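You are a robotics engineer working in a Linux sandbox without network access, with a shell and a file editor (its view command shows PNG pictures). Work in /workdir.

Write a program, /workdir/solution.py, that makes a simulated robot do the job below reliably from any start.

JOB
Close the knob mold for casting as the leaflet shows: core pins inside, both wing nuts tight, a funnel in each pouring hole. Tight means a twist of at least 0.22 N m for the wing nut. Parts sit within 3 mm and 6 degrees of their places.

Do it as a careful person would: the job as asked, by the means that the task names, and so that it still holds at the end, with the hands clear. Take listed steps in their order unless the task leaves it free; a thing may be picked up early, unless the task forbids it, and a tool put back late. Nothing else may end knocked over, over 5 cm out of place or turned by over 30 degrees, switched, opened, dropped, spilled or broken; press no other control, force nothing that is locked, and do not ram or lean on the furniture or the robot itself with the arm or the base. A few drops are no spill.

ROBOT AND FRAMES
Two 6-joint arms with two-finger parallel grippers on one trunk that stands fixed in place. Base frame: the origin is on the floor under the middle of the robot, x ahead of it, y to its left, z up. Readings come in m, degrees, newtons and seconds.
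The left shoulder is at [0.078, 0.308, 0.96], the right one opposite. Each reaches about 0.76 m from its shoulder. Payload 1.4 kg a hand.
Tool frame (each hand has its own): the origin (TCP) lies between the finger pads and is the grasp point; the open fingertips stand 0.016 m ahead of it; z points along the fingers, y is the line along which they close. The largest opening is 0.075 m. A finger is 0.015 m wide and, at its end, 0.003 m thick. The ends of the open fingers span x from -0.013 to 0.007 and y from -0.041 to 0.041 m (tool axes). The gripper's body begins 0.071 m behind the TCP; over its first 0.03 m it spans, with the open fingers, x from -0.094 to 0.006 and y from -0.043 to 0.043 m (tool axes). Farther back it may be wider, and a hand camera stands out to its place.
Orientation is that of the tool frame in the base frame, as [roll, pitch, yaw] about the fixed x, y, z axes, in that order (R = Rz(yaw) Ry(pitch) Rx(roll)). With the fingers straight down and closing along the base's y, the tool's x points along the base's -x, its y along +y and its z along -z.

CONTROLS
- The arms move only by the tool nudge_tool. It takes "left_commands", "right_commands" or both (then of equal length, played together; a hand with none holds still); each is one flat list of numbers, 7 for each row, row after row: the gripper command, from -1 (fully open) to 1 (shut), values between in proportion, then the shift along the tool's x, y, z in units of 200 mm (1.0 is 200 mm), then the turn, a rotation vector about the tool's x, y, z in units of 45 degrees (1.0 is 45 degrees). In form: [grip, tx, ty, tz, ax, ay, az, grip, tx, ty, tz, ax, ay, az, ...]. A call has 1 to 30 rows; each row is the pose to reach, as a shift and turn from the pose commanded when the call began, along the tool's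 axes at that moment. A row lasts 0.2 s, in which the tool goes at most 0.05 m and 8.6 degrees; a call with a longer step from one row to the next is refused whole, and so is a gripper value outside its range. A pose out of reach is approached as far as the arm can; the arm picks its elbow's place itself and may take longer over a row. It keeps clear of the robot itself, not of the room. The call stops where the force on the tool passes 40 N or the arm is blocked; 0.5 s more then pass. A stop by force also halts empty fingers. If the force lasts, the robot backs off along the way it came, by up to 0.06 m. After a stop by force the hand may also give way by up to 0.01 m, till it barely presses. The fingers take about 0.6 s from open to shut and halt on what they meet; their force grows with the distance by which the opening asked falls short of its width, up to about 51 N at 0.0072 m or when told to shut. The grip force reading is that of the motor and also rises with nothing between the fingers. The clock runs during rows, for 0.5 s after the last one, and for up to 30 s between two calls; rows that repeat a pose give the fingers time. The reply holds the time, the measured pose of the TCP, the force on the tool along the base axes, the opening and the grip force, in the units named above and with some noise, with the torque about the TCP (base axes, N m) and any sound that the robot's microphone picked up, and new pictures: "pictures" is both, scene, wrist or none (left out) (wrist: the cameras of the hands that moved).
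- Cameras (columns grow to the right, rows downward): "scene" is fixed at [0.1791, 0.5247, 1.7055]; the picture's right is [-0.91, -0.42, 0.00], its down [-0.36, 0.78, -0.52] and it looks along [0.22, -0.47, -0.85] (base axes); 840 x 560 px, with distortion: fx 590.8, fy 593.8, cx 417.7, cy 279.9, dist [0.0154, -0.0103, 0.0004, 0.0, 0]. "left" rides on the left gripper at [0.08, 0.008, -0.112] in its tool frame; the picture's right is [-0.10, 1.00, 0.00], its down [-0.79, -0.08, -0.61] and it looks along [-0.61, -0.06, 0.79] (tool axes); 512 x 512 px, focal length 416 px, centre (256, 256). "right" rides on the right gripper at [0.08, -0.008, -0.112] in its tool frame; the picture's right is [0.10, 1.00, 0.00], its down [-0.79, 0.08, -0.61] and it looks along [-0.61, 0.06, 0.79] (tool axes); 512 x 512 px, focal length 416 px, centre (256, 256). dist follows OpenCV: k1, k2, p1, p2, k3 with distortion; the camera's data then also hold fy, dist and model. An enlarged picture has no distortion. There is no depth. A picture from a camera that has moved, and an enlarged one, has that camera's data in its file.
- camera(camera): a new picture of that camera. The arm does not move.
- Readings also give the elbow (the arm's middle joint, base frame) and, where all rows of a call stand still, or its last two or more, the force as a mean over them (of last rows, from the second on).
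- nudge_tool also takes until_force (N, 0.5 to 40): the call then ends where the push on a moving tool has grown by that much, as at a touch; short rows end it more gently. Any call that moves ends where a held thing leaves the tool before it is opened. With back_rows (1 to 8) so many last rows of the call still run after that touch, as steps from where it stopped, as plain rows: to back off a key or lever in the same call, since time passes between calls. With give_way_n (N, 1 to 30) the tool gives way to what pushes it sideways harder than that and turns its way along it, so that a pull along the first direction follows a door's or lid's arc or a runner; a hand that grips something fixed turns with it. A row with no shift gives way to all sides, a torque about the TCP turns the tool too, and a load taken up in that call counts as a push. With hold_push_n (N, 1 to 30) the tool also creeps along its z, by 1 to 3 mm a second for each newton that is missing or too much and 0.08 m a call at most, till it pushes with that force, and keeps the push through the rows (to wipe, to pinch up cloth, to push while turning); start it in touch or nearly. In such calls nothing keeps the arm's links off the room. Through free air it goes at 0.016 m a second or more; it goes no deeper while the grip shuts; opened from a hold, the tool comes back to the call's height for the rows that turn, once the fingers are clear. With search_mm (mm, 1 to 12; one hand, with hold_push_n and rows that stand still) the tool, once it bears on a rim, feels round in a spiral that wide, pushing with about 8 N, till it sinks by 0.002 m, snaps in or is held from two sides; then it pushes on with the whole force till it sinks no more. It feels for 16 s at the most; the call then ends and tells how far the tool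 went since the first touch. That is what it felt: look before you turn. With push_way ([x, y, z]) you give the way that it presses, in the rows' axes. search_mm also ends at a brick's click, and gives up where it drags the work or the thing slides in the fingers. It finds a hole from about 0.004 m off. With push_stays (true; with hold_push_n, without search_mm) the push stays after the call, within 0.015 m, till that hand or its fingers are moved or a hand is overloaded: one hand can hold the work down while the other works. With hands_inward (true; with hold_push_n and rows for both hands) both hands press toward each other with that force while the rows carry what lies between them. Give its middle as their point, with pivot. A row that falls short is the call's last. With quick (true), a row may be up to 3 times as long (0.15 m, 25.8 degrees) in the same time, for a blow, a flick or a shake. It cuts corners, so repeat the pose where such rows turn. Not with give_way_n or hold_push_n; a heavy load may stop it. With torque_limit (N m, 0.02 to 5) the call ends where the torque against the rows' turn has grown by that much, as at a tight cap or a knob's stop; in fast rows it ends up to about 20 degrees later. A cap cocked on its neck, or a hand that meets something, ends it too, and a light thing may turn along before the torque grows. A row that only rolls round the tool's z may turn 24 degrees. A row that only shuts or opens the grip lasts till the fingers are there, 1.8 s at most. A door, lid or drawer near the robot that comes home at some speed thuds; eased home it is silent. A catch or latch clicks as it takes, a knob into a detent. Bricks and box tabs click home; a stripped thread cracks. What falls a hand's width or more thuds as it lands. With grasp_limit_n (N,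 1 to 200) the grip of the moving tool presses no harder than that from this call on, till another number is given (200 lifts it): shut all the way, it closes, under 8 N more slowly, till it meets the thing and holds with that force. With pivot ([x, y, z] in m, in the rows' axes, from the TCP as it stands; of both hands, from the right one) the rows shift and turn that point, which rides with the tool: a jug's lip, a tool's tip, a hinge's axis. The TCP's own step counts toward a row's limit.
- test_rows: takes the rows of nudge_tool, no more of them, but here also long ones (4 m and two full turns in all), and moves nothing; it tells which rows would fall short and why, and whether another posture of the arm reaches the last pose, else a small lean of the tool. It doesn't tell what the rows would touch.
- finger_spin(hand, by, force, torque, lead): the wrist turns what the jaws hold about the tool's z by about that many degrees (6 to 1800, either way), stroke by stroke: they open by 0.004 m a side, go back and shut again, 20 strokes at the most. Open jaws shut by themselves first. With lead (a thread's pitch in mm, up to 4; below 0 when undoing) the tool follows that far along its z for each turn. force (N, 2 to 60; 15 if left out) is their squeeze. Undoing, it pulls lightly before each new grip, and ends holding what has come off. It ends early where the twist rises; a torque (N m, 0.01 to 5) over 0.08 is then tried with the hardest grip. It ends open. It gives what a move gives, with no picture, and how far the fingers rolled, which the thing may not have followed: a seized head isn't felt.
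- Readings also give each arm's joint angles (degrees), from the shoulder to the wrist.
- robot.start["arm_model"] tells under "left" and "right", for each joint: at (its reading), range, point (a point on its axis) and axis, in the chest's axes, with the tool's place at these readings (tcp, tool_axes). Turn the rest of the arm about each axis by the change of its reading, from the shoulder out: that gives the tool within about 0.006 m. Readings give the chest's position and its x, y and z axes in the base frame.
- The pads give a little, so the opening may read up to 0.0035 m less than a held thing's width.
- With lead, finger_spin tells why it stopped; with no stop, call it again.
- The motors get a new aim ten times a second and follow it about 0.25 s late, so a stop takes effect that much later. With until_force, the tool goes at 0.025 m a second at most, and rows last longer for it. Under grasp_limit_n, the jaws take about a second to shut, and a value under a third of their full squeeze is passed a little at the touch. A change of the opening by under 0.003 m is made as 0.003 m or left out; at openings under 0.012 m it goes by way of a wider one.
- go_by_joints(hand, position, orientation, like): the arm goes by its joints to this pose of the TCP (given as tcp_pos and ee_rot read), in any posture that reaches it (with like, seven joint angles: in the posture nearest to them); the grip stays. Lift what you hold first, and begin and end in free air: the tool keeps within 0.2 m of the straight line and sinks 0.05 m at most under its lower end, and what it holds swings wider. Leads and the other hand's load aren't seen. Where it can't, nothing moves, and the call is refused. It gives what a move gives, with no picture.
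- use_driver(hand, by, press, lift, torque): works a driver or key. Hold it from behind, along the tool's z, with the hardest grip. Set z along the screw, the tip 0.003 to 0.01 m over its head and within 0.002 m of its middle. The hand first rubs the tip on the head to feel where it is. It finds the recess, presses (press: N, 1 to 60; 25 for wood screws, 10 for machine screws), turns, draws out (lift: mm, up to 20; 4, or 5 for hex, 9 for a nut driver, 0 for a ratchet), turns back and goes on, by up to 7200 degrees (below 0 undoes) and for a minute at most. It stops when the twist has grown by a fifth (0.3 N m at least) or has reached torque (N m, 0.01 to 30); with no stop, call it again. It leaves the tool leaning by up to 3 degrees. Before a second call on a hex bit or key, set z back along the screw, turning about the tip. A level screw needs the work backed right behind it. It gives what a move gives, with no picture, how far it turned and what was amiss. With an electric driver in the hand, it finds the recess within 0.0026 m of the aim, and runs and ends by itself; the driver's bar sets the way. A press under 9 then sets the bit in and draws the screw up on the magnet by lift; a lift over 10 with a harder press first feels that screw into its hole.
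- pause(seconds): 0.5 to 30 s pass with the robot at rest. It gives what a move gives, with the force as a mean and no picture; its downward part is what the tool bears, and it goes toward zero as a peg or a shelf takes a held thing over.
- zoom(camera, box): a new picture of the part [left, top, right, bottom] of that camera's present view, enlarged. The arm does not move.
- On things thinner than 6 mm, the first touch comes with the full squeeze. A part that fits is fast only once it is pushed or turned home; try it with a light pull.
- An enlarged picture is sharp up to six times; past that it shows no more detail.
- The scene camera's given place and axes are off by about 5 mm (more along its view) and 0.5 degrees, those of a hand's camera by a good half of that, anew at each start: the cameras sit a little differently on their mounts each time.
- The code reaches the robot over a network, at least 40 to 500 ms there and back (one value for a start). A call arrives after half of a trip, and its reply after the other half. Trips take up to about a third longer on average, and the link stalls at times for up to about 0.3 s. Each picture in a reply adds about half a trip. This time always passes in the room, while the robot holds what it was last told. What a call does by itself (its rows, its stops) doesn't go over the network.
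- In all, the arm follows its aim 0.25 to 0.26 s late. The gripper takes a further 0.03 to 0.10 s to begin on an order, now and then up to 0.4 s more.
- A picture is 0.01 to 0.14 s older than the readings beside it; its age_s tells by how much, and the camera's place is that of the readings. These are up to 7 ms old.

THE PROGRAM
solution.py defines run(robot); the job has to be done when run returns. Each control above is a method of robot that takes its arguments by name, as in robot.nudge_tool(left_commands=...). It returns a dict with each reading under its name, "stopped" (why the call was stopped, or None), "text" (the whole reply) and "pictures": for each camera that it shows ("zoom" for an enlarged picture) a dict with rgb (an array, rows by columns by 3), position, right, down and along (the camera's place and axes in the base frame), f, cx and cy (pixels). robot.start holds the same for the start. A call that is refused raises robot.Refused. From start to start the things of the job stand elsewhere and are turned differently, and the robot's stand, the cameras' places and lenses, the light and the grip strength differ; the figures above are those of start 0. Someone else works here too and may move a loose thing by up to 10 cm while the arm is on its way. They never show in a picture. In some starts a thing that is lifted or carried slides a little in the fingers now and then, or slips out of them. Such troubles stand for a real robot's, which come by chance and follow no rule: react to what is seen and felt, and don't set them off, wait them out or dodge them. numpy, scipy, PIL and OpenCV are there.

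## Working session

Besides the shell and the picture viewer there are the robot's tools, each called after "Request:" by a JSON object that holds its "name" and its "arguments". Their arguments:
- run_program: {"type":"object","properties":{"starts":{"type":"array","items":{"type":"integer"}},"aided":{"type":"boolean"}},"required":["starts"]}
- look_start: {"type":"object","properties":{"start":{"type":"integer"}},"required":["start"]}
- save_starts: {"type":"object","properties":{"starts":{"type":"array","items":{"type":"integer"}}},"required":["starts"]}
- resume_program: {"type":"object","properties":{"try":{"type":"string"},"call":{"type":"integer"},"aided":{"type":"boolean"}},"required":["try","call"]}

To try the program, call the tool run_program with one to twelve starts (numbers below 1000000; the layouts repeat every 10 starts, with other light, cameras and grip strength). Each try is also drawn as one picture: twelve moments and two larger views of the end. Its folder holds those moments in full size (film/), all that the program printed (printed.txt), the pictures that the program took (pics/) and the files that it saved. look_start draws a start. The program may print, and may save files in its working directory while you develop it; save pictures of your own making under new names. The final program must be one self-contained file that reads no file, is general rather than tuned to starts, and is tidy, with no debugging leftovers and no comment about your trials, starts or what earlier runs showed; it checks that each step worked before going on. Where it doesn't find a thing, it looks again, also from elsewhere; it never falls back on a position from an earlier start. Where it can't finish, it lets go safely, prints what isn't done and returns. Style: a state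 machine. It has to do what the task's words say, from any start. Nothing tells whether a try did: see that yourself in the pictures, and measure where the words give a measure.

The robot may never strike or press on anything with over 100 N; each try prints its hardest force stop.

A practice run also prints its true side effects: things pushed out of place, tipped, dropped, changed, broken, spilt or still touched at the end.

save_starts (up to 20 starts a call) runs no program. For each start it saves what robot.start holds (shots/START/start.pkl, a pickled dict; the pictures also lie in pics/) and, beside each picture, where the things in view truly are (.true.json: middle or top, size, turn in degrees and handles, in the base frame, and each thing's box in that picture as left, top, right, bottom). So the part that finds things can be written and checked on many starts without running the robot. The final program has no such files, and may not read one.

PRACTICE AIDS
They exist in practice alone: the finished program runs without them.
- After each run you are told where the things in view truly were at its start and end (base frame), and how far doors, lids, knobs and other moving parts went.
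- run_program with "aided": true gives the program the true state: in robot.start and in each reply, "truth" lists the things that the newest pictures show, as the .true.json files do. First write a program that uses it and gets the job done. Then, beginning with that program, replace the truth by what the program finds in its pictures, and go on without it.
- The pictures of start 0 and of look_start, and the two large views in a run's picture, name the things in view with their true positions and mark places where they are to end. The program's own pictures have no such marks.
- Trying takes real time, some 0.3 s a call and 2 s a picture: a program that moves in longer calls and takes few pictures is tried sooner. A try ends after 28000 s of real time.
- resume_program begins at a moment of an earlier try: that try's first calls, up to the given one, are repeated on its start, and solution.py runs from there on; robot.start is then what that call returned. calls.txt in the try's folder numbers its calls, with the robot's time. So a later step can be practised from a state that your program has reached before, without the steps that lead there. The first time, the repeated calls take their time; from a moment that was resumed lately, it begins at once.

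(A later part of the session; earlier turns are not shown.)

```bash
cd /workdir && cat src/n_bench.py
```

```text
# ---------------------------------------------------------------- handling the parts

def upright(kind, T, goal):
    """The pose at a goal that is turned least from T, among those that look the same."""
    if kind.round or kind is NUT:
        return frame(aligning(T[:3, 2], goal[:3, 2]) @ T[:3, :3], goal[:3, 3])
    return min(goal @ kind.twins, key=lambda G: norm(gap(G, T)[3:]))


class Insertion:
    """The steps by which a held part is put into its seat."""

    STUD = stud_shape()

    def __init__(self, bench, leg):
        self.bench, self.arm, self.turned = bench, leg.arm, leg.end
        self.kind = leg.arm.load[0].kind
        self.seat = min(bench.free_seats(self.kind), key=lambda S: norm(gap(bench.base.pose @ S, leg.end)[:2]))
        self.entry, self.tries = self.kind.entry, 0
        self.sides = self.arm.sides(self.tool(self.entry))

    def place(self, height):
        return upright(self.kind, self.turned, self.bench.base.pose @ self.seat) @ shift(z=height)

    def tool(self, height):
        return self.place(height) @ inv(self.arm.load[1])

    def miss(self):
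        return gap(self.arm.pose() @ self.arm.load[1], self.place(0))

    def survey(self):
        """See the seat past the held part, from near by."""
        bench, arm, T = self.bench, self.arm, self.tool(self.entry)
        if self.kind.small:
            there = raised(T @ shift(x=-10 * MM * (self.kind is NUT)), 32 * MM)
        else:
            rise = MAT_Z + 0.125 - self.place(self.entry)[2, 3]
            there = max((shift(*(T[:3, 1] * side + rise * EZ)) @ T for side in (-0.05, 0.05)), key=arm.room)
        bench.travel(arm, raised(there, 0.012))
        arm.stroke(there, self.sides, 12 * MM)
        bench.look(arm, True)
        if self.kind is NUT:
            self.spot_stud()
        if min(arm.room(self.tool(0)), arm.room(self.tool(self.entry + 20 * MM))) < -3 * DEG:
            raise Setback(f'the {self.kind.name} has turned in the fingers')
        if not self.kind.small:
            bench.travel(arm, self.tool(self.entry + 25 * MM))
        arm.aim_gain[:] = 0.8

    def spot_stud(self):
        """The plate has play on the studs, so the stud itself is measured."""
        bench = self.bench
        foot = bench.base.pose @ shift(*self.seat[:2, 3])
        around = apply(foot, [(x, x, 0.083 + z) for x in (-0.02, 0.02) for z in (-0.02, 0.02)])
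        view = bench.screen(self.arm.picture(around), bench.base)
        fit = best_of(fit_pose([view], self.STUD, foot @ shift(x, y), spread((1, 1, 0.01), 0.01), 0.8 * MM)
                      for x, y in product(np.arange(-3, 4) * MM, repeat=2))
        note('stud', fit.support, fit.count, gap(fit.pose, foot))
        trace('stud', view, [(self.STUD, fit.pose), (bench.mold(), bench.base.pose)])
        if fit.support > 0.66 and fit.count > 30:
            self.seat = shift(*(inv(bench.base.pose) @ fit.pose)[:2, 3], self.seat[2, 3])

    def gauge(self, gain):
        """A small part that bears on the rim tells how far from the camera it is held."""
        arm = self.arm
        thing, hold = arm.load
        ray = unit(thing.pose[:3, 3] - (arm.pose() @ arm.mount)[:3, 3])
        deeper = gain * np.clip(self.miss()[2] - self.entry, -4 * MM, 4 * MM) / -ray[2]
        arm.load = thing, inv(arm.pose()) @ shift(*(deeper * ray)) @ arm.pose() @ hold

    def touch_rim(self):
        self.arm.stroke(self.tool(self.entry - 5 * MM) @ shift(y=5 * MM), self.sides, 25 * MM, free=False)
        self.bench.look(self.arm)
        note('gauge', self.miss(), self.arm.value('ft_force').tolist())
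        self.gauge(1.0)

    def hover(self, most):
        """Come down to just over the entry, till that repeats well."""
        for count in range(most):
            self.arm.stroke(self.tool(self.entry + 3 * MM), self.sides)
            self.bench.look(self.arm)
            note('hover', self.miss())
            if norm(self.miss()[:2]) < (0.9 if count else 0.5) * MM:
                break

    def enter(self):
        """Lower the part into its guide, with each try a little farther off the aim. Tells whether it is in."""
        arm = self.arm
        aim, inside = self.entry - np.array((9, 4.2) if self.entry > 8 * MM else (6, 2.2)) * MM
        aside = 0.5 * MM * np.sqrt(max(self.tries - 1, 0)) * np.array([np.cos(2.4 * self.tries), np.sin(2.4 * self.tries)])
        self.tries += 1
        arm.stroke(shift(*aside) @ self.tool(aim), self.sides, self.entry + 20 * MM - aim, free=False)
        note('down', self.miss(), arm.value('ft_force').tolist())
        if self.miss()[2] > inside - 1.2 * MM:
            self.bench.look(arm)
            note('seen', self.miss())
        height = self.miss()[2]
        if height > inside + MM and self.kind.small:
            self.gauge(0.6)
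        return height <= inside

    def press(self):
        """Push the part home; the plate is let go just short, with the fingertips clear of the half beneath it."""
        end = 3 * MM if self.kind is PLATE else -7 * MM
        self.arm.glide(shift(*self.miss()[:2]) @ self.tool(end), 5 * MM, free=False)
        note('seat', self.miss(), self.arm.value('ft_force').tolist())


class Bench(Finder):
    """Taking parts up, carrying them and putting them in."""

    def __init__(self, robot):
        super().__init__(robot)
        self.grasped = []       # arm and pose of the tool for each grasp so far; they aren't liked a second time
        self.lost_at = None     # where a thing that is missing was last seen
        self.doubted = False    # whether a mishap may have shifted something on the mold

    def lose(self, thing):
        self.things.remove(thing)
        self.lost_at = thing.middle()

    # -- planning

    def relief_ahead(self, thing, kinds):
        """The relief without a thing, as it will be once the parts of some kinds are in their seats."""
        return self.relief(thing, more=[Thing(kind, self.base.pose @ seat) for kind in kinds for seat in self.free_seats(kind)])

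    def source(self, thing, relief):
        """The station at which a resting thing is taken up. A grasp that was tried before costs more."""
        station = Station(self.arms, relief, thing.kind.grasps, thing.kind.equals(raised(thing.pose, relief.lift(thing))))
        if not thing.kind.small and self.on_mold(thing.middle()):       # the shut fingers must not catch the part beneath
            for costs, tools in zip(station.costs, station.tools):
                costs[np.isinf(relief.crowding(tools, thing.kind.grasps[0].width))] = np.inf
        if thing.kind is NUT and np.ptp(relief.top(thing.corners(3 * MM))) > 6 * MM:        # a wing may be too low to catch
            station.costs += [20 * (grasp.width > 0.03) for grasp in NUT.grasps]
        for arm, T in self.grasped:
            tools = station.tools[self.arms.index(arm)]
            alike = np.linalg.norm(tools[:, :3, :3] - T[:3, :3], axis=(1, 2)) < 0.25
            station.costs[self.arms.index(arm)] += 2 * (alike & (np.linalg.norm(tools[:, :3, 3] - T[:3, 3], axis=1) < 0.015))
        return station

    def toil(self, thing, relief):
        """The cost of the best way to take a thing up."""
        return (self.source(thing, relief).costs + [grasp.cost for grasp in thing.kind.grasps]).min()

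    def goal(self, kind, relief, grasps, slack=0.0):
        """The station at which a kind of part is let go in one of its seats."""
        poses = [self.base.pose @ seat @ twin for seat in self.free_seats(kind) for twin in (PIN if kind is NUT else kind).twins]
        slack += {PLATE: 12, PIN: -1}.get(kind, 4) * MM
        station = Station(self.arms, relief, grasps, poses, slack=slack, rise=kind.entry + 20 * MM)
        station.costs[:, [not grasp.final for grasp in grasps]] = np.inf
        return station

    def plan_taking(self, things):
        """The first leg for the handiest of some resting things, or None."""
        options = []
        for thing in things:
            now, later = self.relief(thing), self.relief_ahead(thing, PARTS[:PARTS.index(thing.kind)])
            source, goal = self.source(thing, now), self.goal(thing.kind, later, thing.kind.grasps)
            costs = source.costs + [grasp.cost for grasp in thing.kind.grasps]
            if np.isfinite(costs.min()):
                options.append((min((costs + goal.costs).min(), costs.min() + 20), thing, now.lift(thing), later, source, goal))
        for _, thing, lift, relief, source, goal in sorted(options, key=lambda option: option[0]):
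            kind = thing.kind
            leg = plan_carry(self.arms, relief, kind, kind.grasps, source.costs, goal, kind is self.due())
            if leg:
                note('plan', kind.name, leg.arm.hand, leg.cost, leg.final, 'w', leg.grasp.width, 'lean put', 180 - tilt(leg.end @ leg.grasp.pose) / DEG, 'part tilt', tilt(leg.end) / DEG)
                leg.thing = thing
                leg.start = raised(source.parts[self.arms.index(leg.arm), kind.grasps.index(leg.grasp)], -lift)
                return leg
        return None

    def plan_onward(self, leg):
        """A leg toward the seat for a thing as it truly sits in the fingers, or None."""
        (thing, hold), relief = leg.arm.load, self.relief()
        grasps = [*thing.kind.grasps, Grasp(inv(hold), leg.grasp.width, leg.grasp.opening, 0, leg.final, leg.grasp.up)]
        outset = np.full((2, len(grasps)), np.inf)
        outset[self.arms.index(leg.arm), -1] = 0
        return plan_carry(self.arms, relief, thing.kind, grasps, outset, self.goal(thing.kind, relief, grasps, 1.5 * MM), True)

    # -- taking up and letting go

    def approach(self, leg):
        """Go over a thing and look at it. Returns where to close the fingers, or None if the plan no longer fits."""
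        arm, thing, pose, kind = leg.arm, leg.thing, leg.start, leg.thing.kind
        arm.grip = 1 - 2 * leg.grasp.opening / 0.075
        self.travel(arm, raised(pose @ leg.grasp.pose, 0.05))
        if not self.spot(arm, thing, 0.02):
            self.lose(thing)
            raise Setback(f'the {kind.name} is not where it was')
        now = min(kind.equals(thing.pose), key=lambda P: norm(gap(P, pose)[3:]))
        if kind.round and tilt(thing.pose) < 25 * DEG:
            now = upright(kind, pose, thing.pose)
        change = gap(now @ shift(*kind.middle), pose @ shift(*kind.middle))
        note('approach', change, 'lean', 180 - tilt(now @ leg.grasp.pose) / DEG)
        if norm(change[:2]) > 12 * MM or norm(change[3:]) > 10 * DEG or arm.room(now @ leg.grasp.pose) < DEG:
            return None
        thing.pose = now if kind.round else min(thing.pose @ kind.twins, key=lambda P: norm(gap(P, now)[3:]))
        return now @ leg.grasp.pose

    def straddle(self, leg, T):
        """Bring the open fingers round a thing. A low grasp is surest with the tips touching down."""
        arm, relief = leg.arm, self.relief(leg.thing)
        over = relief.gaps(raised(T, relief.lift(leg.thing))[None], gripper_points(leg.grasp.opening))[0, 0]
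        low = over < (7 if leg.thing.kind is NUT and leg.grasp.width > 0.03 else 3) * MM
        T = raised(T, min(2 * MM - over, 0)) if low else T
        arm.glide(raised(T, 0.03))
        arm.reach(raised(T, 7 * MM * low), 1.5 * MM)
        if low:
            arm.glide(raised(T, -2 * MM), 4 * MM, free=False)
        miss = gap(arm.pose(), T)
        note('straddle', low, miss, arm.value('ft_force').tolist())
        if norm(miss[:2]) > 4.5 * MM or abs(miss[2]) > (6.5 if low else 4.5) * MM:
            raise Setback(f'the fingers did not get to the {leg.thing.kind.name}')

    def take(self, leg, T):
        """Pinch a thing and lift it. A small one that is caught in some other way is kept, in a rough grasp."""
        arm, thing = leg.arm, leg.thing
        self.grasped.append((arm, T))
        self.straddle(leg, T)
        arm.set_opening(0)
        note('closed', arm.opening(), arm.value('finger_force'), gap(arm.pose(), T))
        if not leg.grasp.holds(arm.opening()):
            alone = np.isfinite(self.relief(thing).crowding(raised(arm.pose(), 3 * MM)[None], round(arm.opening(), 3)))
            if not (thing.kind.small and arm.opening() > 5 * MM and alone):
                arm.set_opening(max(leg.grasp.opening, arm.opening() + 6 * MM))
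                raise Setback(f'the fingers missed the {thing.kind.name}')
            note('ODD grasp')
            opening = max(leg.grasp.opening, round(arm.opening(), 3) + 8 * MM)
            leg.grasp, leg.final = Grasp(leg.grasp.pose, arm.opening(), opening, up=thing.pose[2, :3]), False
        hold = inv(arm.pose()) @ thing.pose
        hold[1, 3] -= (inv(arm.pose()) @ T)[1, 3]
        arm.load = thing, hold
        arm.aim_gain[:] = 0.8
        arm.glide(raised(arm.pose(), 0.05))
        thing.pose = arm.pose() @ hold
        if leg.grasp.rough:
            return
        view = self.screen(arm.picture(thing.corners(8 * MM)))
        seen = self.spot_load(arm, view, True)
        trace('load', view, [(thing.shape, thing.pose)])
        if not seen:
            raise Setback(f'the {thing.kind.name} sits oddly in the fingers')

    def release(self, arm, opening):
        thing, hold = arm.load
        thing.pose, thing.shape, arm.load = arm.pose() @ hold, thing.kind.shape, None
        arm.play([arm.read()], free=False)
        arm.set_opening(opening)
        if arm.opening() < opening - 3 * MM:        # the fingertips are in a hollow, and would lift the part round it
            arm.set_opening(arm.opening() - 2 * MM)
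        arm.aim_gain[:] = 0.8
        arm.glide(raised(arm.pose(), 0.045))

    def put_down(self, leg, planned):
        """Set the held thing on the mat, to be taken up anew. Where it has slid in the fingers and the arm
        can't make up for that, the tool keeps to its planned pose."""
        arm = leg.arm
        (thing, hold), relief = arm.load, self.relief()
        floor, exact = apply(leg.end, thing.kind.corners)[:, 2].min(), leg.end @ inv(hold)
        for share in np.linspace(0, 1, 5):
            T = moved(exact, share * gap(planned, exact))
            T = raised(T, floor - apply(T @ hold, thing.kind.corners)[:, 2].min())
            if np.isfinite(strain(arm, T, leg.grasp.opening) + relief.crowding(raised(T, 3 * MM)[None], leg.grasp.opening)):
                break
        self.travel(arm, raised(T, 0.03))
        arm.glide(raised(T, 0.008))
        arm.glide(raised(T, -0.004), 4 * MM, free=False)
        note('relay', share, gap(arm.pose(), T), arm.value('ft_force').tolist())
        self.release(arm, leg.grasp.opening)
        if tilt(thing.pose) < 40 * DEG:
            thing.pose = frame(levelled(thing.pose)[:3, :3], (*thing.pose[:2, 3], floor))
        if not self.spot(arm, thing, 0.02):
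            self.lose(thing)

    def put_back(self, leg):
        """Set the held thing down where it was taken up."""
        self.put_down(Leg(leg.arm, leg.grasp, leg.start, False, 0), self.grasped[-1][1])

    def push(self, thing):
        """Shove a thing that can't be taken where it lies. Tells whether there was a way to do so."""
        plan = plan_push(self.arms, self.relief(thing), self.relief(), thing)
        if plan is None:
            return False
        arm, first, last = plan
        arm.grip = 1.0
        self.travel(arm, raised(first, 0.05))
        before = thing.middle()
        note('push', thing.kind.name, arm.hand, (before / MM).round().tolist(), gap(last, first), 180 - tilt(first) / DEG)
        if not self.spot(arm, thing, 0.02):
            self.lose(thing)
        elif norm((thing.middle() - before)[:2]) < 10 * MM:
            first, last = (shift(*(thing.middle() - before)[:2]) @ T for T in (first, last))
            arm.glide(raised(first, 0.02))
            arm.reach(first, 1.5 * MM, 2)
            arm.glide(last, 6 * MM, free=False)
            arm.glide(shift(*(8 * MM * unit(gap(first, last)[:3]))) @ arm.pose(), 6 * MM)
            arm.glide(raised(arm.pose(), 0.05))
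            thing.pose = shift(*(gap(last, first)[:2] * 0.7)) @ thing.pose
            self.lose(thing)
        return True

    # -- putting in

    def look(self, arm, afresh=False):
        """Measure the held thing and the mold in the same pictures."""
        thing, hold = arm.load
        thing.pose = arm.pose() @ hold
        views = [self.screen(arm.picture())]
        if thing.kind.small:
            views.append(self.screen(arm.picture(thing.corners(14 * MM))))
        if not self.spot_load(arm, views[-1]):
            raise Setback(f'the {thing.kind.name} sits oddly in the fingers')
        seen = not afresh and self.spot_mold(views, 0, 1) or self.spot_mold(views, 0.015)
        trace('look', views[-1], [(thing.shape, thing.pose), (self.mold(), self.base.pose)])
        if not seen and (afresh or thing.kind.small):
            raise Setback('the mold is not where it was')
        return views[-1]

    def insert(self, leg):
        """Bring the held thing over its seat, lower it into its guide and press it home. Returns that seat."""
        job = Insertion(self, leg)
        for attempt in range(4):
            job.survey()
            if job.kind is NUT and not attempt:
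                job.touch_rim()
            for hovers in (3, 1, 1, 1):
                job.hover(hovers)
                if job.enter():
                    job.press()
                    self.release(leg.arm, leg.grasp.opening)
                    return inv(self.base.pose) @ job.place(0)
            leg.arm.glide(raised(leg.arm.pose(), 0.02), 8 * MM)
        raise Setback(f'the {job.kind.name} does not go in')

    def check_seat(self, thing, seat, arm=None):
        """Look at a thing that was let go at a seat, and note it as seated if it is. The hand that let go of a small
        one may judge alone; otherwise it takes views from two sides."""
        kind, views, eyes = thing.kind, [], []
        thing.seat, thing.pose = None, self.base.pose @ seat
        fit, sits = best_of([]), False
        for count in range(int(arm is None or not kind.small), 4):
            if count:
                arm = self.overlook(thing.middle(), self.relief(), 0.24, eyes) or self.find_mold()
            fresh = [arm.picture()] + ([arm.picture(thing.corners(0.02))] if kind.small else [])
            eyes.append(fresh[0].pose[:3, 3])
            before = self.base.pose
            if not self.spot_mold(fresh, 0.015):
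                continue
            place = thing.pose = self.base.pose @ seat
            for view in views:
                view.carry(self.base.pose @ inv(before))
            views.append(self.screen(fresh[-1]))
            starts = [place] + [T for view in views
                                for _, T in search_pose(view, kind.shape, [place], 6 * MM, thing, level=False)]
            prior = spread((1, 1, 2), 3) if kind.small and len(views) == 1 else spread(3, 3)
            fit = best_of(fit_pose(views, kind.shape, T, prior, 3 * MM, thing, place) for T in starts)
            if not kind.small:
                level = fit_pose(views, kind.shape, place, spread((3, 3, 0.1), (0.02, 0.02, 3), place[:3, :3]), 2 * MM, thing)
                note('   level', level.support, fit.support, gap(fit.pose, place))
                fit = level if level.support > max(0.7, fit.support - 0.12) else fit
            off = inv(place) @ fit.pose
            note('PLACED', kind.name, len(views), fit.support, fit.count, gap(off, np.eye(4)))
            trace('placed', views[-1], [(kind.shape, fit.pose), (self.mold(), self.base.pose)])
            sits = norm(off[:2, 3]) < 3.5 * MM and off[2, 3] < 2.5 * MM and tilt(off) < (6 if kind.small else 1.5) * DEG
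            if sits and fit.support > 0.6 and (kind.small or len(views) > 1):
                break
        if fit.support < 0.5 or not likely(views[-1], kind, fit.pose):
            self.lose(thing)
            raise Setback(f'the {kind.name} did not stay in its place')
        if not sits:
            thing.pose = fit.pose
            raise Setback(f'the {kind.name} does not sit right')
        thing.seat = seat if kind.small else seat @ flat(off)
        thing.pose = self.base.pose @ thing.seat
```

```bash
cd /workdir && cat src/p_nuts.py src/q_job.py
```

```text
# ---------------------------------------------------------------- turning the wing nuts

class Fitter(Bench):
    """Turns a nut with both fingertips, a little apart, against its wings: half a turn to a stroke."""

    ROLLS = np.arange(105, -106, -15)
    FINE = 8            # steps of a slow stroke from one roll to the next
    STEP = 15 * DEG / FINE
    PITCH = 1.25 * MM
    LOWEST = PLATE.seats[0][2, 3] + PLATE_TOP * MM
    THREADED = NUT.seats[0][2, 3] - 3 * MM
    TWIST = 0.5         # N m; up to 0.2 of that is the friction of wrist and fingertips, and 0.22 counts as tight

    def __init__(self, robot):
        super().__init__(robot)
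        self.spells = Counter()     # how often each nut has been given a run of strokes
        self.run_in = set()         # nuts that are down at the plate
        self.snug = set()           # nuts that have begun to resist

    def circuit(self, arm, nut, height):
        """Poses for a stroke with the fingertips at a height, leaning outward as far as the arm needs; None if it can't."""
        centre = apply(self.base.pose, (*nut.seat[:2, 3], height))
        out = unit((centre - arm.chain.foot) * (1, 1, 0))
        poses = np.array([[shift(*centre) @ turn(np.cross(out, EZ), lean * DEG) @ tool_turn(heading(out) / DEG + roll)
                           @ shift(3 * MM, 0, -15 * MM) for lean in range(0, 37, 2)] for roll in self.ROLLS])
        room = np.minimum(arm.room(poses), arm.room(raised(poses, 0.02)) + 2 * DEG) / DEG
        cost = np.where(room > 4, np.maximum(9 - room, 0) + 1.2 * np.arange(poses.shape[1]), np.inf)
        return poses[np.arange(len(poses)), cost.argmin(1)] if np.isfinite(cost).any(1).all() else None

    def visit(self, nut):
        """Bring the better placed hand over a nut, and measure the nut's height and the way its wings point."""
        options = [(arm, self.circuit(arm, nut, nut.seat[2, 3] + 8 * MM)) for arm in self.arms]
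        options = [(arm, poses) for arm, poses in options if poses is not None]
        if not options:
            raise Setback('a wing nut is out of reach')
        arm, poses = min(options, key=lambda option: norm(nut.pose[:2, 3] - option[0].chain.foot[:2])
                         - 0.05 * (option[0] in self.working))
        arm.grip = 1 - 2 * 0.026 / 0.075
        self.travel(arm, raised(poses[len(poses) // 2], 0.03))
        self.spot_nut(arm, nut)
        return arm

    def sight_nut(self, arm, nut):
        """A fit of a nut on its stud, in the base's frame, from where the hand is.

        Its distance is judged both by its size and by where the line of sight meets the stud."""
        views = [arm.picture()]
        if not self.spot_mold(views, 0.02):
            return best_of([])
        views.append(arm.picture(nut.corners(14 * MM)))
        self.spot_mold(views, 0, 1)
        turns = [nut.pose @ turn(EZ, angle * DEG) for angle in range(0, 180, 8)]
        found = search_pose(views[1], NUT.shape, turns, 5 * MM, nut, keep=5, longest=0.045)
        fit = best_of(fit_pose(views[1:], NUT.shape, T, spread((1, 1, 1), (1, 1, 8)), 2.5 * MM, nut) for _, T in found)
        on_base = inv(self.base.pose) @ fit.pose
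        ray = on_base[:3, 3] - apply(inv(self.base.pose), views[1].pose[:3, 3])
        deeper = np.dot(nut.seat[:2, 3] - on_base[:2, 3], ray[:2]) / (ray[:2] @ ray[:2] + 0.15 * ray @ ray)
        *across, height = on_base[:3, 3] + deeper * ray
        note('nut', fit.support, (on_base[:3, 3] / MM).round(1).tolist(), height / MM, (nut.seat[:3, 3] / MM).round(1).tolist(), heading(on_base[:3, 0]) / DEG)
        trace('nut', views[1], [(NUT.shape, fit.pose), (self.mold(), self.base.pose)])
        highest = self.LOWEST + 1.5 * MM if nut in self.run_in else NUT.seats[0][2, 3]
        lowest = min(max(self.LOWEST, nut.seat[2, 3] - MM), highest)
        across = nut.seat[:2, 3] + np.clip(0.5 * (across - nut.seat[:2, 3]), -MM, MM)
        seat = frame(flat(on_base)[:3, :3], (*across, np.clip(height, lowest, highest)))
        return Fit(seat, fit.support, fit.count)

    def spot_nut(self, arm, nut):
        """Measure a nut on its stud; returns how far it has been screwed on since it was last seen, within half a turn."""
        fit = self.sight_nut(arm, nut)
        for other in (4, 10):
            poses = self.circuit(arm, nut, nut.seat[2, 3] + 8 * MM) if fit.support < 0.55 else None
            if poses is not None:
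                self.travel(arm, raised(poses[other], 0.035))
                fit = best_of([fit, self.sight_nut(arm, nut)])
        if fit.support < 0.45:
            if self.doubted or nut.seat[2, 3] > self.THREADED:
                self.lose(nut)
            raise Setback('a wing nut is not to be seen on its stud')
        turned = wrap(heading(nut.seat[:3, 0]) - heading(fit.pose[:3, 0]), np.pi)
        nut.seat, nut.pose = fit.pose, self.base.pose @ fit.pose
        return turned

    @staticmethod
    def lag(T, nut):
        """How far the line of the fingers trails that of a nut's wings; they meet at about 55 degrees."""
        return (heading(T[:3, 1]) - heading(nut.pose[:3, 0])) % np.pi

    def engage(self, arm, nut, height):
        """Set the fingertips down behind the wings. Returns the poses of this stroke."""
        poses = self.circuit(arm, nut, height)
        if poses is None:
            raise Setback('a wing nut is out of reach')
        poses = poses[next(i for i, T in enumerate(poses) if 70 * DEG < self.lag(T, nut) < 112 * DEG):]
        self.travel(arm, raised(poses[0], nut.seat[2, 3] + 0.03 - height))
        arm.reach(poses[0], 4 * MM, 2)
        if norm(gap(arm.pose(), poses[0])[:3]) > 7 * MM:
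            note('engage', gap(arm.pose(), poses[0]))
            raise Setback('the fingers did not get round a wing nut')
        return poses

    def run_down(self, arm, nut, strokes):
        """Turn a free-running nut by so many strokes. Tells whether it has met resistance."""
        poses = self.engage(arm, nut, nut.seat[2, 3] + 8 * MM)
        for count in range(1, strokes + 1):
            stopped = arm.play(arm.lead(arm.joints(poses[1:])), free=False, quick=True, torque_limit=0.2)
            note('stroke', count, arm.value('wrist_torque').tolist(), stopped)
            nut.seat = raised(nut.seat, -self.PITCH / 2)
            last, poses = poses[-1], self.circuit(arm, nut, nut.seat[2, 3] + 8 * MM)
            if stopped or count == strokes or poses is None:
                break
            back = [last @ turn(EZ, -15 * DEG), *raised(poses[-2::-2], 0.023), raised(poses[0], 0.023)]
            arm.play(arm.lead(arm.joints(np.array(back))), quick=True)
            arm.glide(poses[0], 12 * MM)
        self.disengage(arm)
        return bool(stopped)

    def tighten(self, arm, nut):
        """One slow stroke, pressed on from where the nut resists. Tells whether the nut came to withstand the twist,
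        and how far the fingers have turned."""
        poses = self.engage(arm, nut, self.LOWEST + 8 * MM)
        path = np.array([moved(a, gap(b, a) * i / self.FINE) for a, b in zip(poses, poses[1:]) for i in range(self.FINE)])
        at, tight = len(path), False
        if nut in self.snug:
            at = int((self.lag(path[0], nut) - 66 * DEG) / self.STEP)
        elif arm.play(arm.lead(arm.joints(path[2::2])), free=False, torque_limit=0.15):
            at = max(np.linalg.norm(path[:, :3, 1] - arm.pose()[:3, 1], axis=1).argmin() - self.FINE, 0)
            note('resists', at, len(path), arm.value('wrist_torque')[2], gap(arm.pose(), path[at]))
            self.snug.add(nut)
        if nut in self.snug:
            tight, steps = self.wring(arm, raised(path[at:], -5 * MM))
            at += steps
        self.disengage(arm)
        return tight, at * self.STEP

    def wring(self, arm, path):
        """Follow a path in small steps with the fingertips bearing on the plate: that closes the mold and keeps it from
        sliding. Ends where the fingers stray. Tells whether the twist was reached, and how many poses were passed."""
        arm.glide(path[0], free=False)
        arm.set_opening(0.021)
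        at, outset = 0, None
        while at < len(path):
            stopped = arm.bear(path[at], [16] if at else [3, 8, 16])
            twist, spread_by = arm.value('wrist_torque')[2], arm.value('finger_force')
            off = apply(arm.pose(), (0, 0, 0.015)) - apply(path[at], (0, 0, 0.015))
            outset = off if outset is None else outset
            tally('%.2f/%.0f/%.0f/%.0f' % (twist, spread_by, arm.value('ft_force')[2], norm(off - outset) / MM))
            if 'force' in (stopped or '') or spread_by > 32 or norm(off - outset) > 12 * MM:
                break
            if twist > self.TWIST + 0.1 or twist > self.TWIST and spread_by > 9:
                return True, at
            at += 4 if twist < 0.22 and spread_by < 4 else 2 if twist < 0.33 else 1
        return False, at

    @staticmethod
    def disengage(arm):
        """Take the fingers off the wings and lift them clear."""
        eased = arm.pose() @ turn(EZ, -18 * DEG)
        for _ in range(3):
            arm.play(arm.lead(arm.joints(np.array([eased, raised(eased, 0.015), raised(eased, 0.035)]))), free=False)
            if arm.pose()[2, 3] > eased[2, 3] + 0.022:
                return
        raise Setback('the fingers do not come off a wing nut')


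# ---------------------------------------------------------------- the job

class State(Enum):
    CALIBRATE = auto()      # find the clamp base, and learn from it where the arms and cameras truly are
    SURVEY = auto()         # measure the board, the leaflet and the large parts
    SEARCH = auto()         # look for the parts that are missing
    CHOOSE = auto()         # decide what the leaflet, or a mishap, asks for next
    PUSH = auto()           # shove a part that can't be taken where it lies
    TAKE = auto()           # take up the chosen part
    RELAY = auto()          # set it on the mat, for a better grasp or for the other hand
    INSERT = auto()         # put it into its seat and see that it sits there
    SCREW = auto()          # run a wing nut down its stud
    TIGHTEN = auto()        # tighten both wing nuts in turn
    AUDIT = auto()          # look at the mold afresh
    RECOVER = auto()        # after a setback, get the hands free and clear
    FINISH = auto()         # park the arms and report
    END = auto()


class Job(Fitter):
    """The state machine: each state has a method that does its work and returns the next state."""

    MOST_SETBACKS, MOST_ROUNDS = 24, 110

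    def __init__(self, robot):
        super().__init__(robot)
        self.leg = self.stuck = None
        self.cleared = set()                    # loose parts that the growing mold won't hem in
        self.failed = self.trouble = None       # the state that met the last setback, and what that was
        self.setbacks = self.rounds = 0
        self.tight = self.audited = False
        self.mishaps = Setback, robot.Refused, ValueError, LookupError      # the last two come of degenerate fits
        self.state = State.CALIBRATE

    def run(self):
        while self.state is not State.END:
            try:
                note('>>', self.state.name)
                self.state = getattr(self, 'do_' + self.state.name.lower())()
            except self.mishaps as mishap:
                note('SETBACK', self.state.name, mishap, blame(mishap))
                self.setbacks += 1
                self.trouble = str(mishap)
                if self.state is not State.RECOVER:
                    self.failed = self.state
                self.state = State.RECOVER if self.setbacks < self.MOST_SETBACKS else State.FINISH

    def loose(self, *kinds):
        return [thing for thing in self.things if thing.kind in kinds and thing.seat is None]

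    def do_calibrate(self):
        if not any(self.find_base(x, y) for x, y in ((0.43, 0.1), (0.5, 0.0), (0.38, 0.2), (0.38, -0.1), (0.52, 0.2))):
            raise Setback('the clamp base is not to be found')
        if not all(self.learn(arm) for arm in self.arms):
            raise Setback('the clamp base is not seen well enough')
        self.place_board(self.base.pose @ turn(EZ, np.pi / 2))
        return State.SURVEY

    def do_survey(self):
        self.survey()
        return State.SEARCH

    def do_search(self):
        around, self.lost_at = self.lost_at, None
        if around is not None and self.on_mold(around, 0.05):
            self.doubted = True
            self.find_mold()
        self.search(around)
        note('found', [(t.kind.name[-4:], *(t.middle() / MM).round().astype(int).tolist(), round(tilt(t.pose) / DEG)) for t in self.loose(*PARTS)])
        kind = self.due()
        if kind and not self.loose(kind):
            self.setbacks += self.MOST_SETBACKS // 4
            raise Setback(f'a {kind.name} is not to be found')
        for thing in self.loose(kind):
            for seat in self.free_seats(kind):
                off = inv(self.base.pose @ seat) @ thing.pose
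                if norm(off[:2, 3]) < 4 * MM and abs(off[2, 3]) < 8 * MM and tilt(off) < 8 * DEG:
                    thing.seat = seat @ flat(off) if kind is NUT else seat
        return State.CHOOSE

    def do_choose(self):
        self.rounds += 1
        kind, nuts = self.due(), self.seated(NUT)
        self.tight &= kind in (FUNNEL, None)
        strays = [thing for thing in self.loose(*PARTS) if self.on_mold(thing.middle())]
        if self.rounds > self.MOST_ROUNDS:
            return State.FINISH
        if self.lost_at is not None or kind and not self.loose(kind):
            return State.SEARCH
        if not strays:
            if self.doubted:
                return State.AUDIT
            if any(not self.spells[nut] or kind is not NUT and nut not in self.run_in for nut in nuts):
                return State.SCREW
            if kind in (FUNNEL, None) and not self.tight:
                return State.TIGHTEN
            if kind is None:
                return State.FINISH if self.audited else State.AUDIT
        wanted = strays or self.hemmed_in() or self.loose(kind)
        self.leg = self.plan_taking(wanted) or self.plan_taking(self.blocking(wanted))
        self.stuck = wanted[0]
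        return State.TAKE if self.leg else State.PUSH

    def hemmed_in(self):
        """A part, if there is one, that is better moved now, since the mold will stand in the way when its turn comes."""
        for thing in self.loose(*PARTS[PARTS.index(self.due()) + 1:]) if not self.seated(TEAL) else ():
            if thing not in self.cleared:
                later = self.toil(thing, self.relief_ahead(thing, PARTS[:PARTS.index(thing.kind) + thing.kind.small]))
                if thing.kind.small and later > 4.5 and later >= self.toil(thing, self.relief(thing)) + 2:
                    return [thing]
                self.cleared.add(thing)
        return []

    def blocking(self, wanted):
        """The loose parts without which one of those wanted could be taken."""
        return [other for other in self.loose(*PARTS) if other not in wanted and any(
            norm(other.middle() - thing.middle()) < 0.15
            and self.toil(thing, self.relief(thing, other)) < self.toil(thing, self.relief(thing))
            for thing in wanted)]

    def do_push(self):
        thing = self.stuck
        if not self.push(thing):
            self.cleared.add(thing)
            if thing.kind is self.due() or self.on_mold(thing.middle()):
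                self.lose(thing)
                raise Setback(f'there is no way to take the {thing.kind.name}')
        return State.CHOOSE

    def do_take(self):
        leg, planned = self.leg, self.leg.grasp
        self.audited = False
        T = self.approach(leg)
        if T is None:
            return State.CHOOSE
        self.take(leg, T)
        if not leg.final and leg.grasp is planned:
            return State.RELAY
        onward = self.plan_onward(leg)
        if onward is None:
            raise Setback(f'there is no way on with the {leg.thing.kind.name}')
        leg.end, leg.grasp = onward.end, onward.grasp
        return State.INSERT if onward.final else State.RELAY

    def do_relay(self):
        self.put_down(self.leg, self.leg.end @ self.leg.grasp.pose)
        return State.CHOOSE

    def do_insert(self):
        self.check_seat(self.leg.thing, self.insert(self.leg), self.leg.arm)
        return State.CHOOSE

    def do_screw(self):
        """A few strokes for the higher nut. One that ran down alone would tip the plate."""
        nut = max(set(self.seated(NUT)) - self.run_in, key=lambda nut: (not self.spells[nut], nut.seat[2, 3]))
        arm = self.visit(nut)
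        self.spells[nut] += 1
        strokes = int((nut.seat[2, 3] - self.LOWEST - 0.8 * MM) / (self.PITCH / 2))
        met = strokes < 1
        if not met:
            met = self.run_down(arm, nut, min(strokes, 6))
            self.spot_nut(arm, nut)
        spent = self.spells[nut] > 4
        if (met or spent) and nut.seat[2, 3] < self.THREADED:
            self.run_in.add(nut)
        elif spent:
            if nut.seat[2, 3] > self.THREADED + 1.5 * MM:
                nut.seat = None
                del self.spells[nut]
            raise Setback('a wing nut does not run down its stud')
        return State.CHOOSE

    def do_tighten(self):
        """Each nut eases as the other one is turned, so they take turns till neither gives any more."""
        nuts, firm = self.seated(NUT), 0
        for count in range(48):
            nut = nuts[count % 2]
            arm = self.visit(nut)
            holds, swept = self.tighten(arm, nut)
            turned = self.spot_nut(arm, nut)
            note('tighten', arm.hand, holds, swept / DEG, turned / DEG, tally())
            firm = firm + 1 if holds and abs(turned) < 10 * DEG and swept < 130 * DEG else 0
            if firm == len(nuts):
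                self.tight = True
                return State.CHOOSE
        raise Setback('the wing nuts do not get tight')

    def do_audit(self):
        """Check the uppermost parts in the mold: these are the ones that a mishap can have shifted."""
        self.find_mold()
        for thing in next((things for things in map(self.seated, PARTS[::-1]) if things), []):
            if thing.kind is NUT:
                self.visit(thing)
            else:
                self.check_seat(thing, thing.seat)
        self.doubted, self.audited = False, True
        return State.CHOOSE

    def do_recover(self):
        for arm in self.arms:
            if arm.load:
                arm.set_opening(0)
                if arm.opening() < 2 * MM:
                    (thing, hold), arm.load = arm.load, None
                    thing.pose, thing.shape = arm.pose() @ hold, thing.kind.shape
                    self.lose(thing)
            if arm.pose()[2, 3] < MAT_Z + 0.125:
                arm.glide(raised(arm.pose(), 0.045))
            if arm.load:
                self.put_back(self.leg)
        self.doubted |= self.failed in (State.INSERT, State.SCREW, State.TIGHTEN)
        return self.failed if self.failed in (State.CALIBRATE, State.SURVEY) else State.CHOOSE

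    def do_finish(self):
        for arm in sorted(self.arms, key=lambda arm: arm not in self.working):
            for step in (lambda: arm.load and self.put_back(self.leg), lambda: self.park(arm)):
                try:
                    step()
                except self.mishaps as mishap:
                    self.trouble, arm.load = str(mishap), None
        undone = [f'{len(self.free_seats(kind))} x {kind.name} not in place' for kind in PARTS if self.free_seats(kind)]
        undone += [] if self.tight else ['wing nuts not tight']
        if undone:
            print(f'Not done: {", ".join(undone)}. Last trouble: {self.trouble}.')
        else:
            print('The mold is closed: core pins inside, both wing nuts tight, a funnel in each pouring hole.')
        return State.END
```

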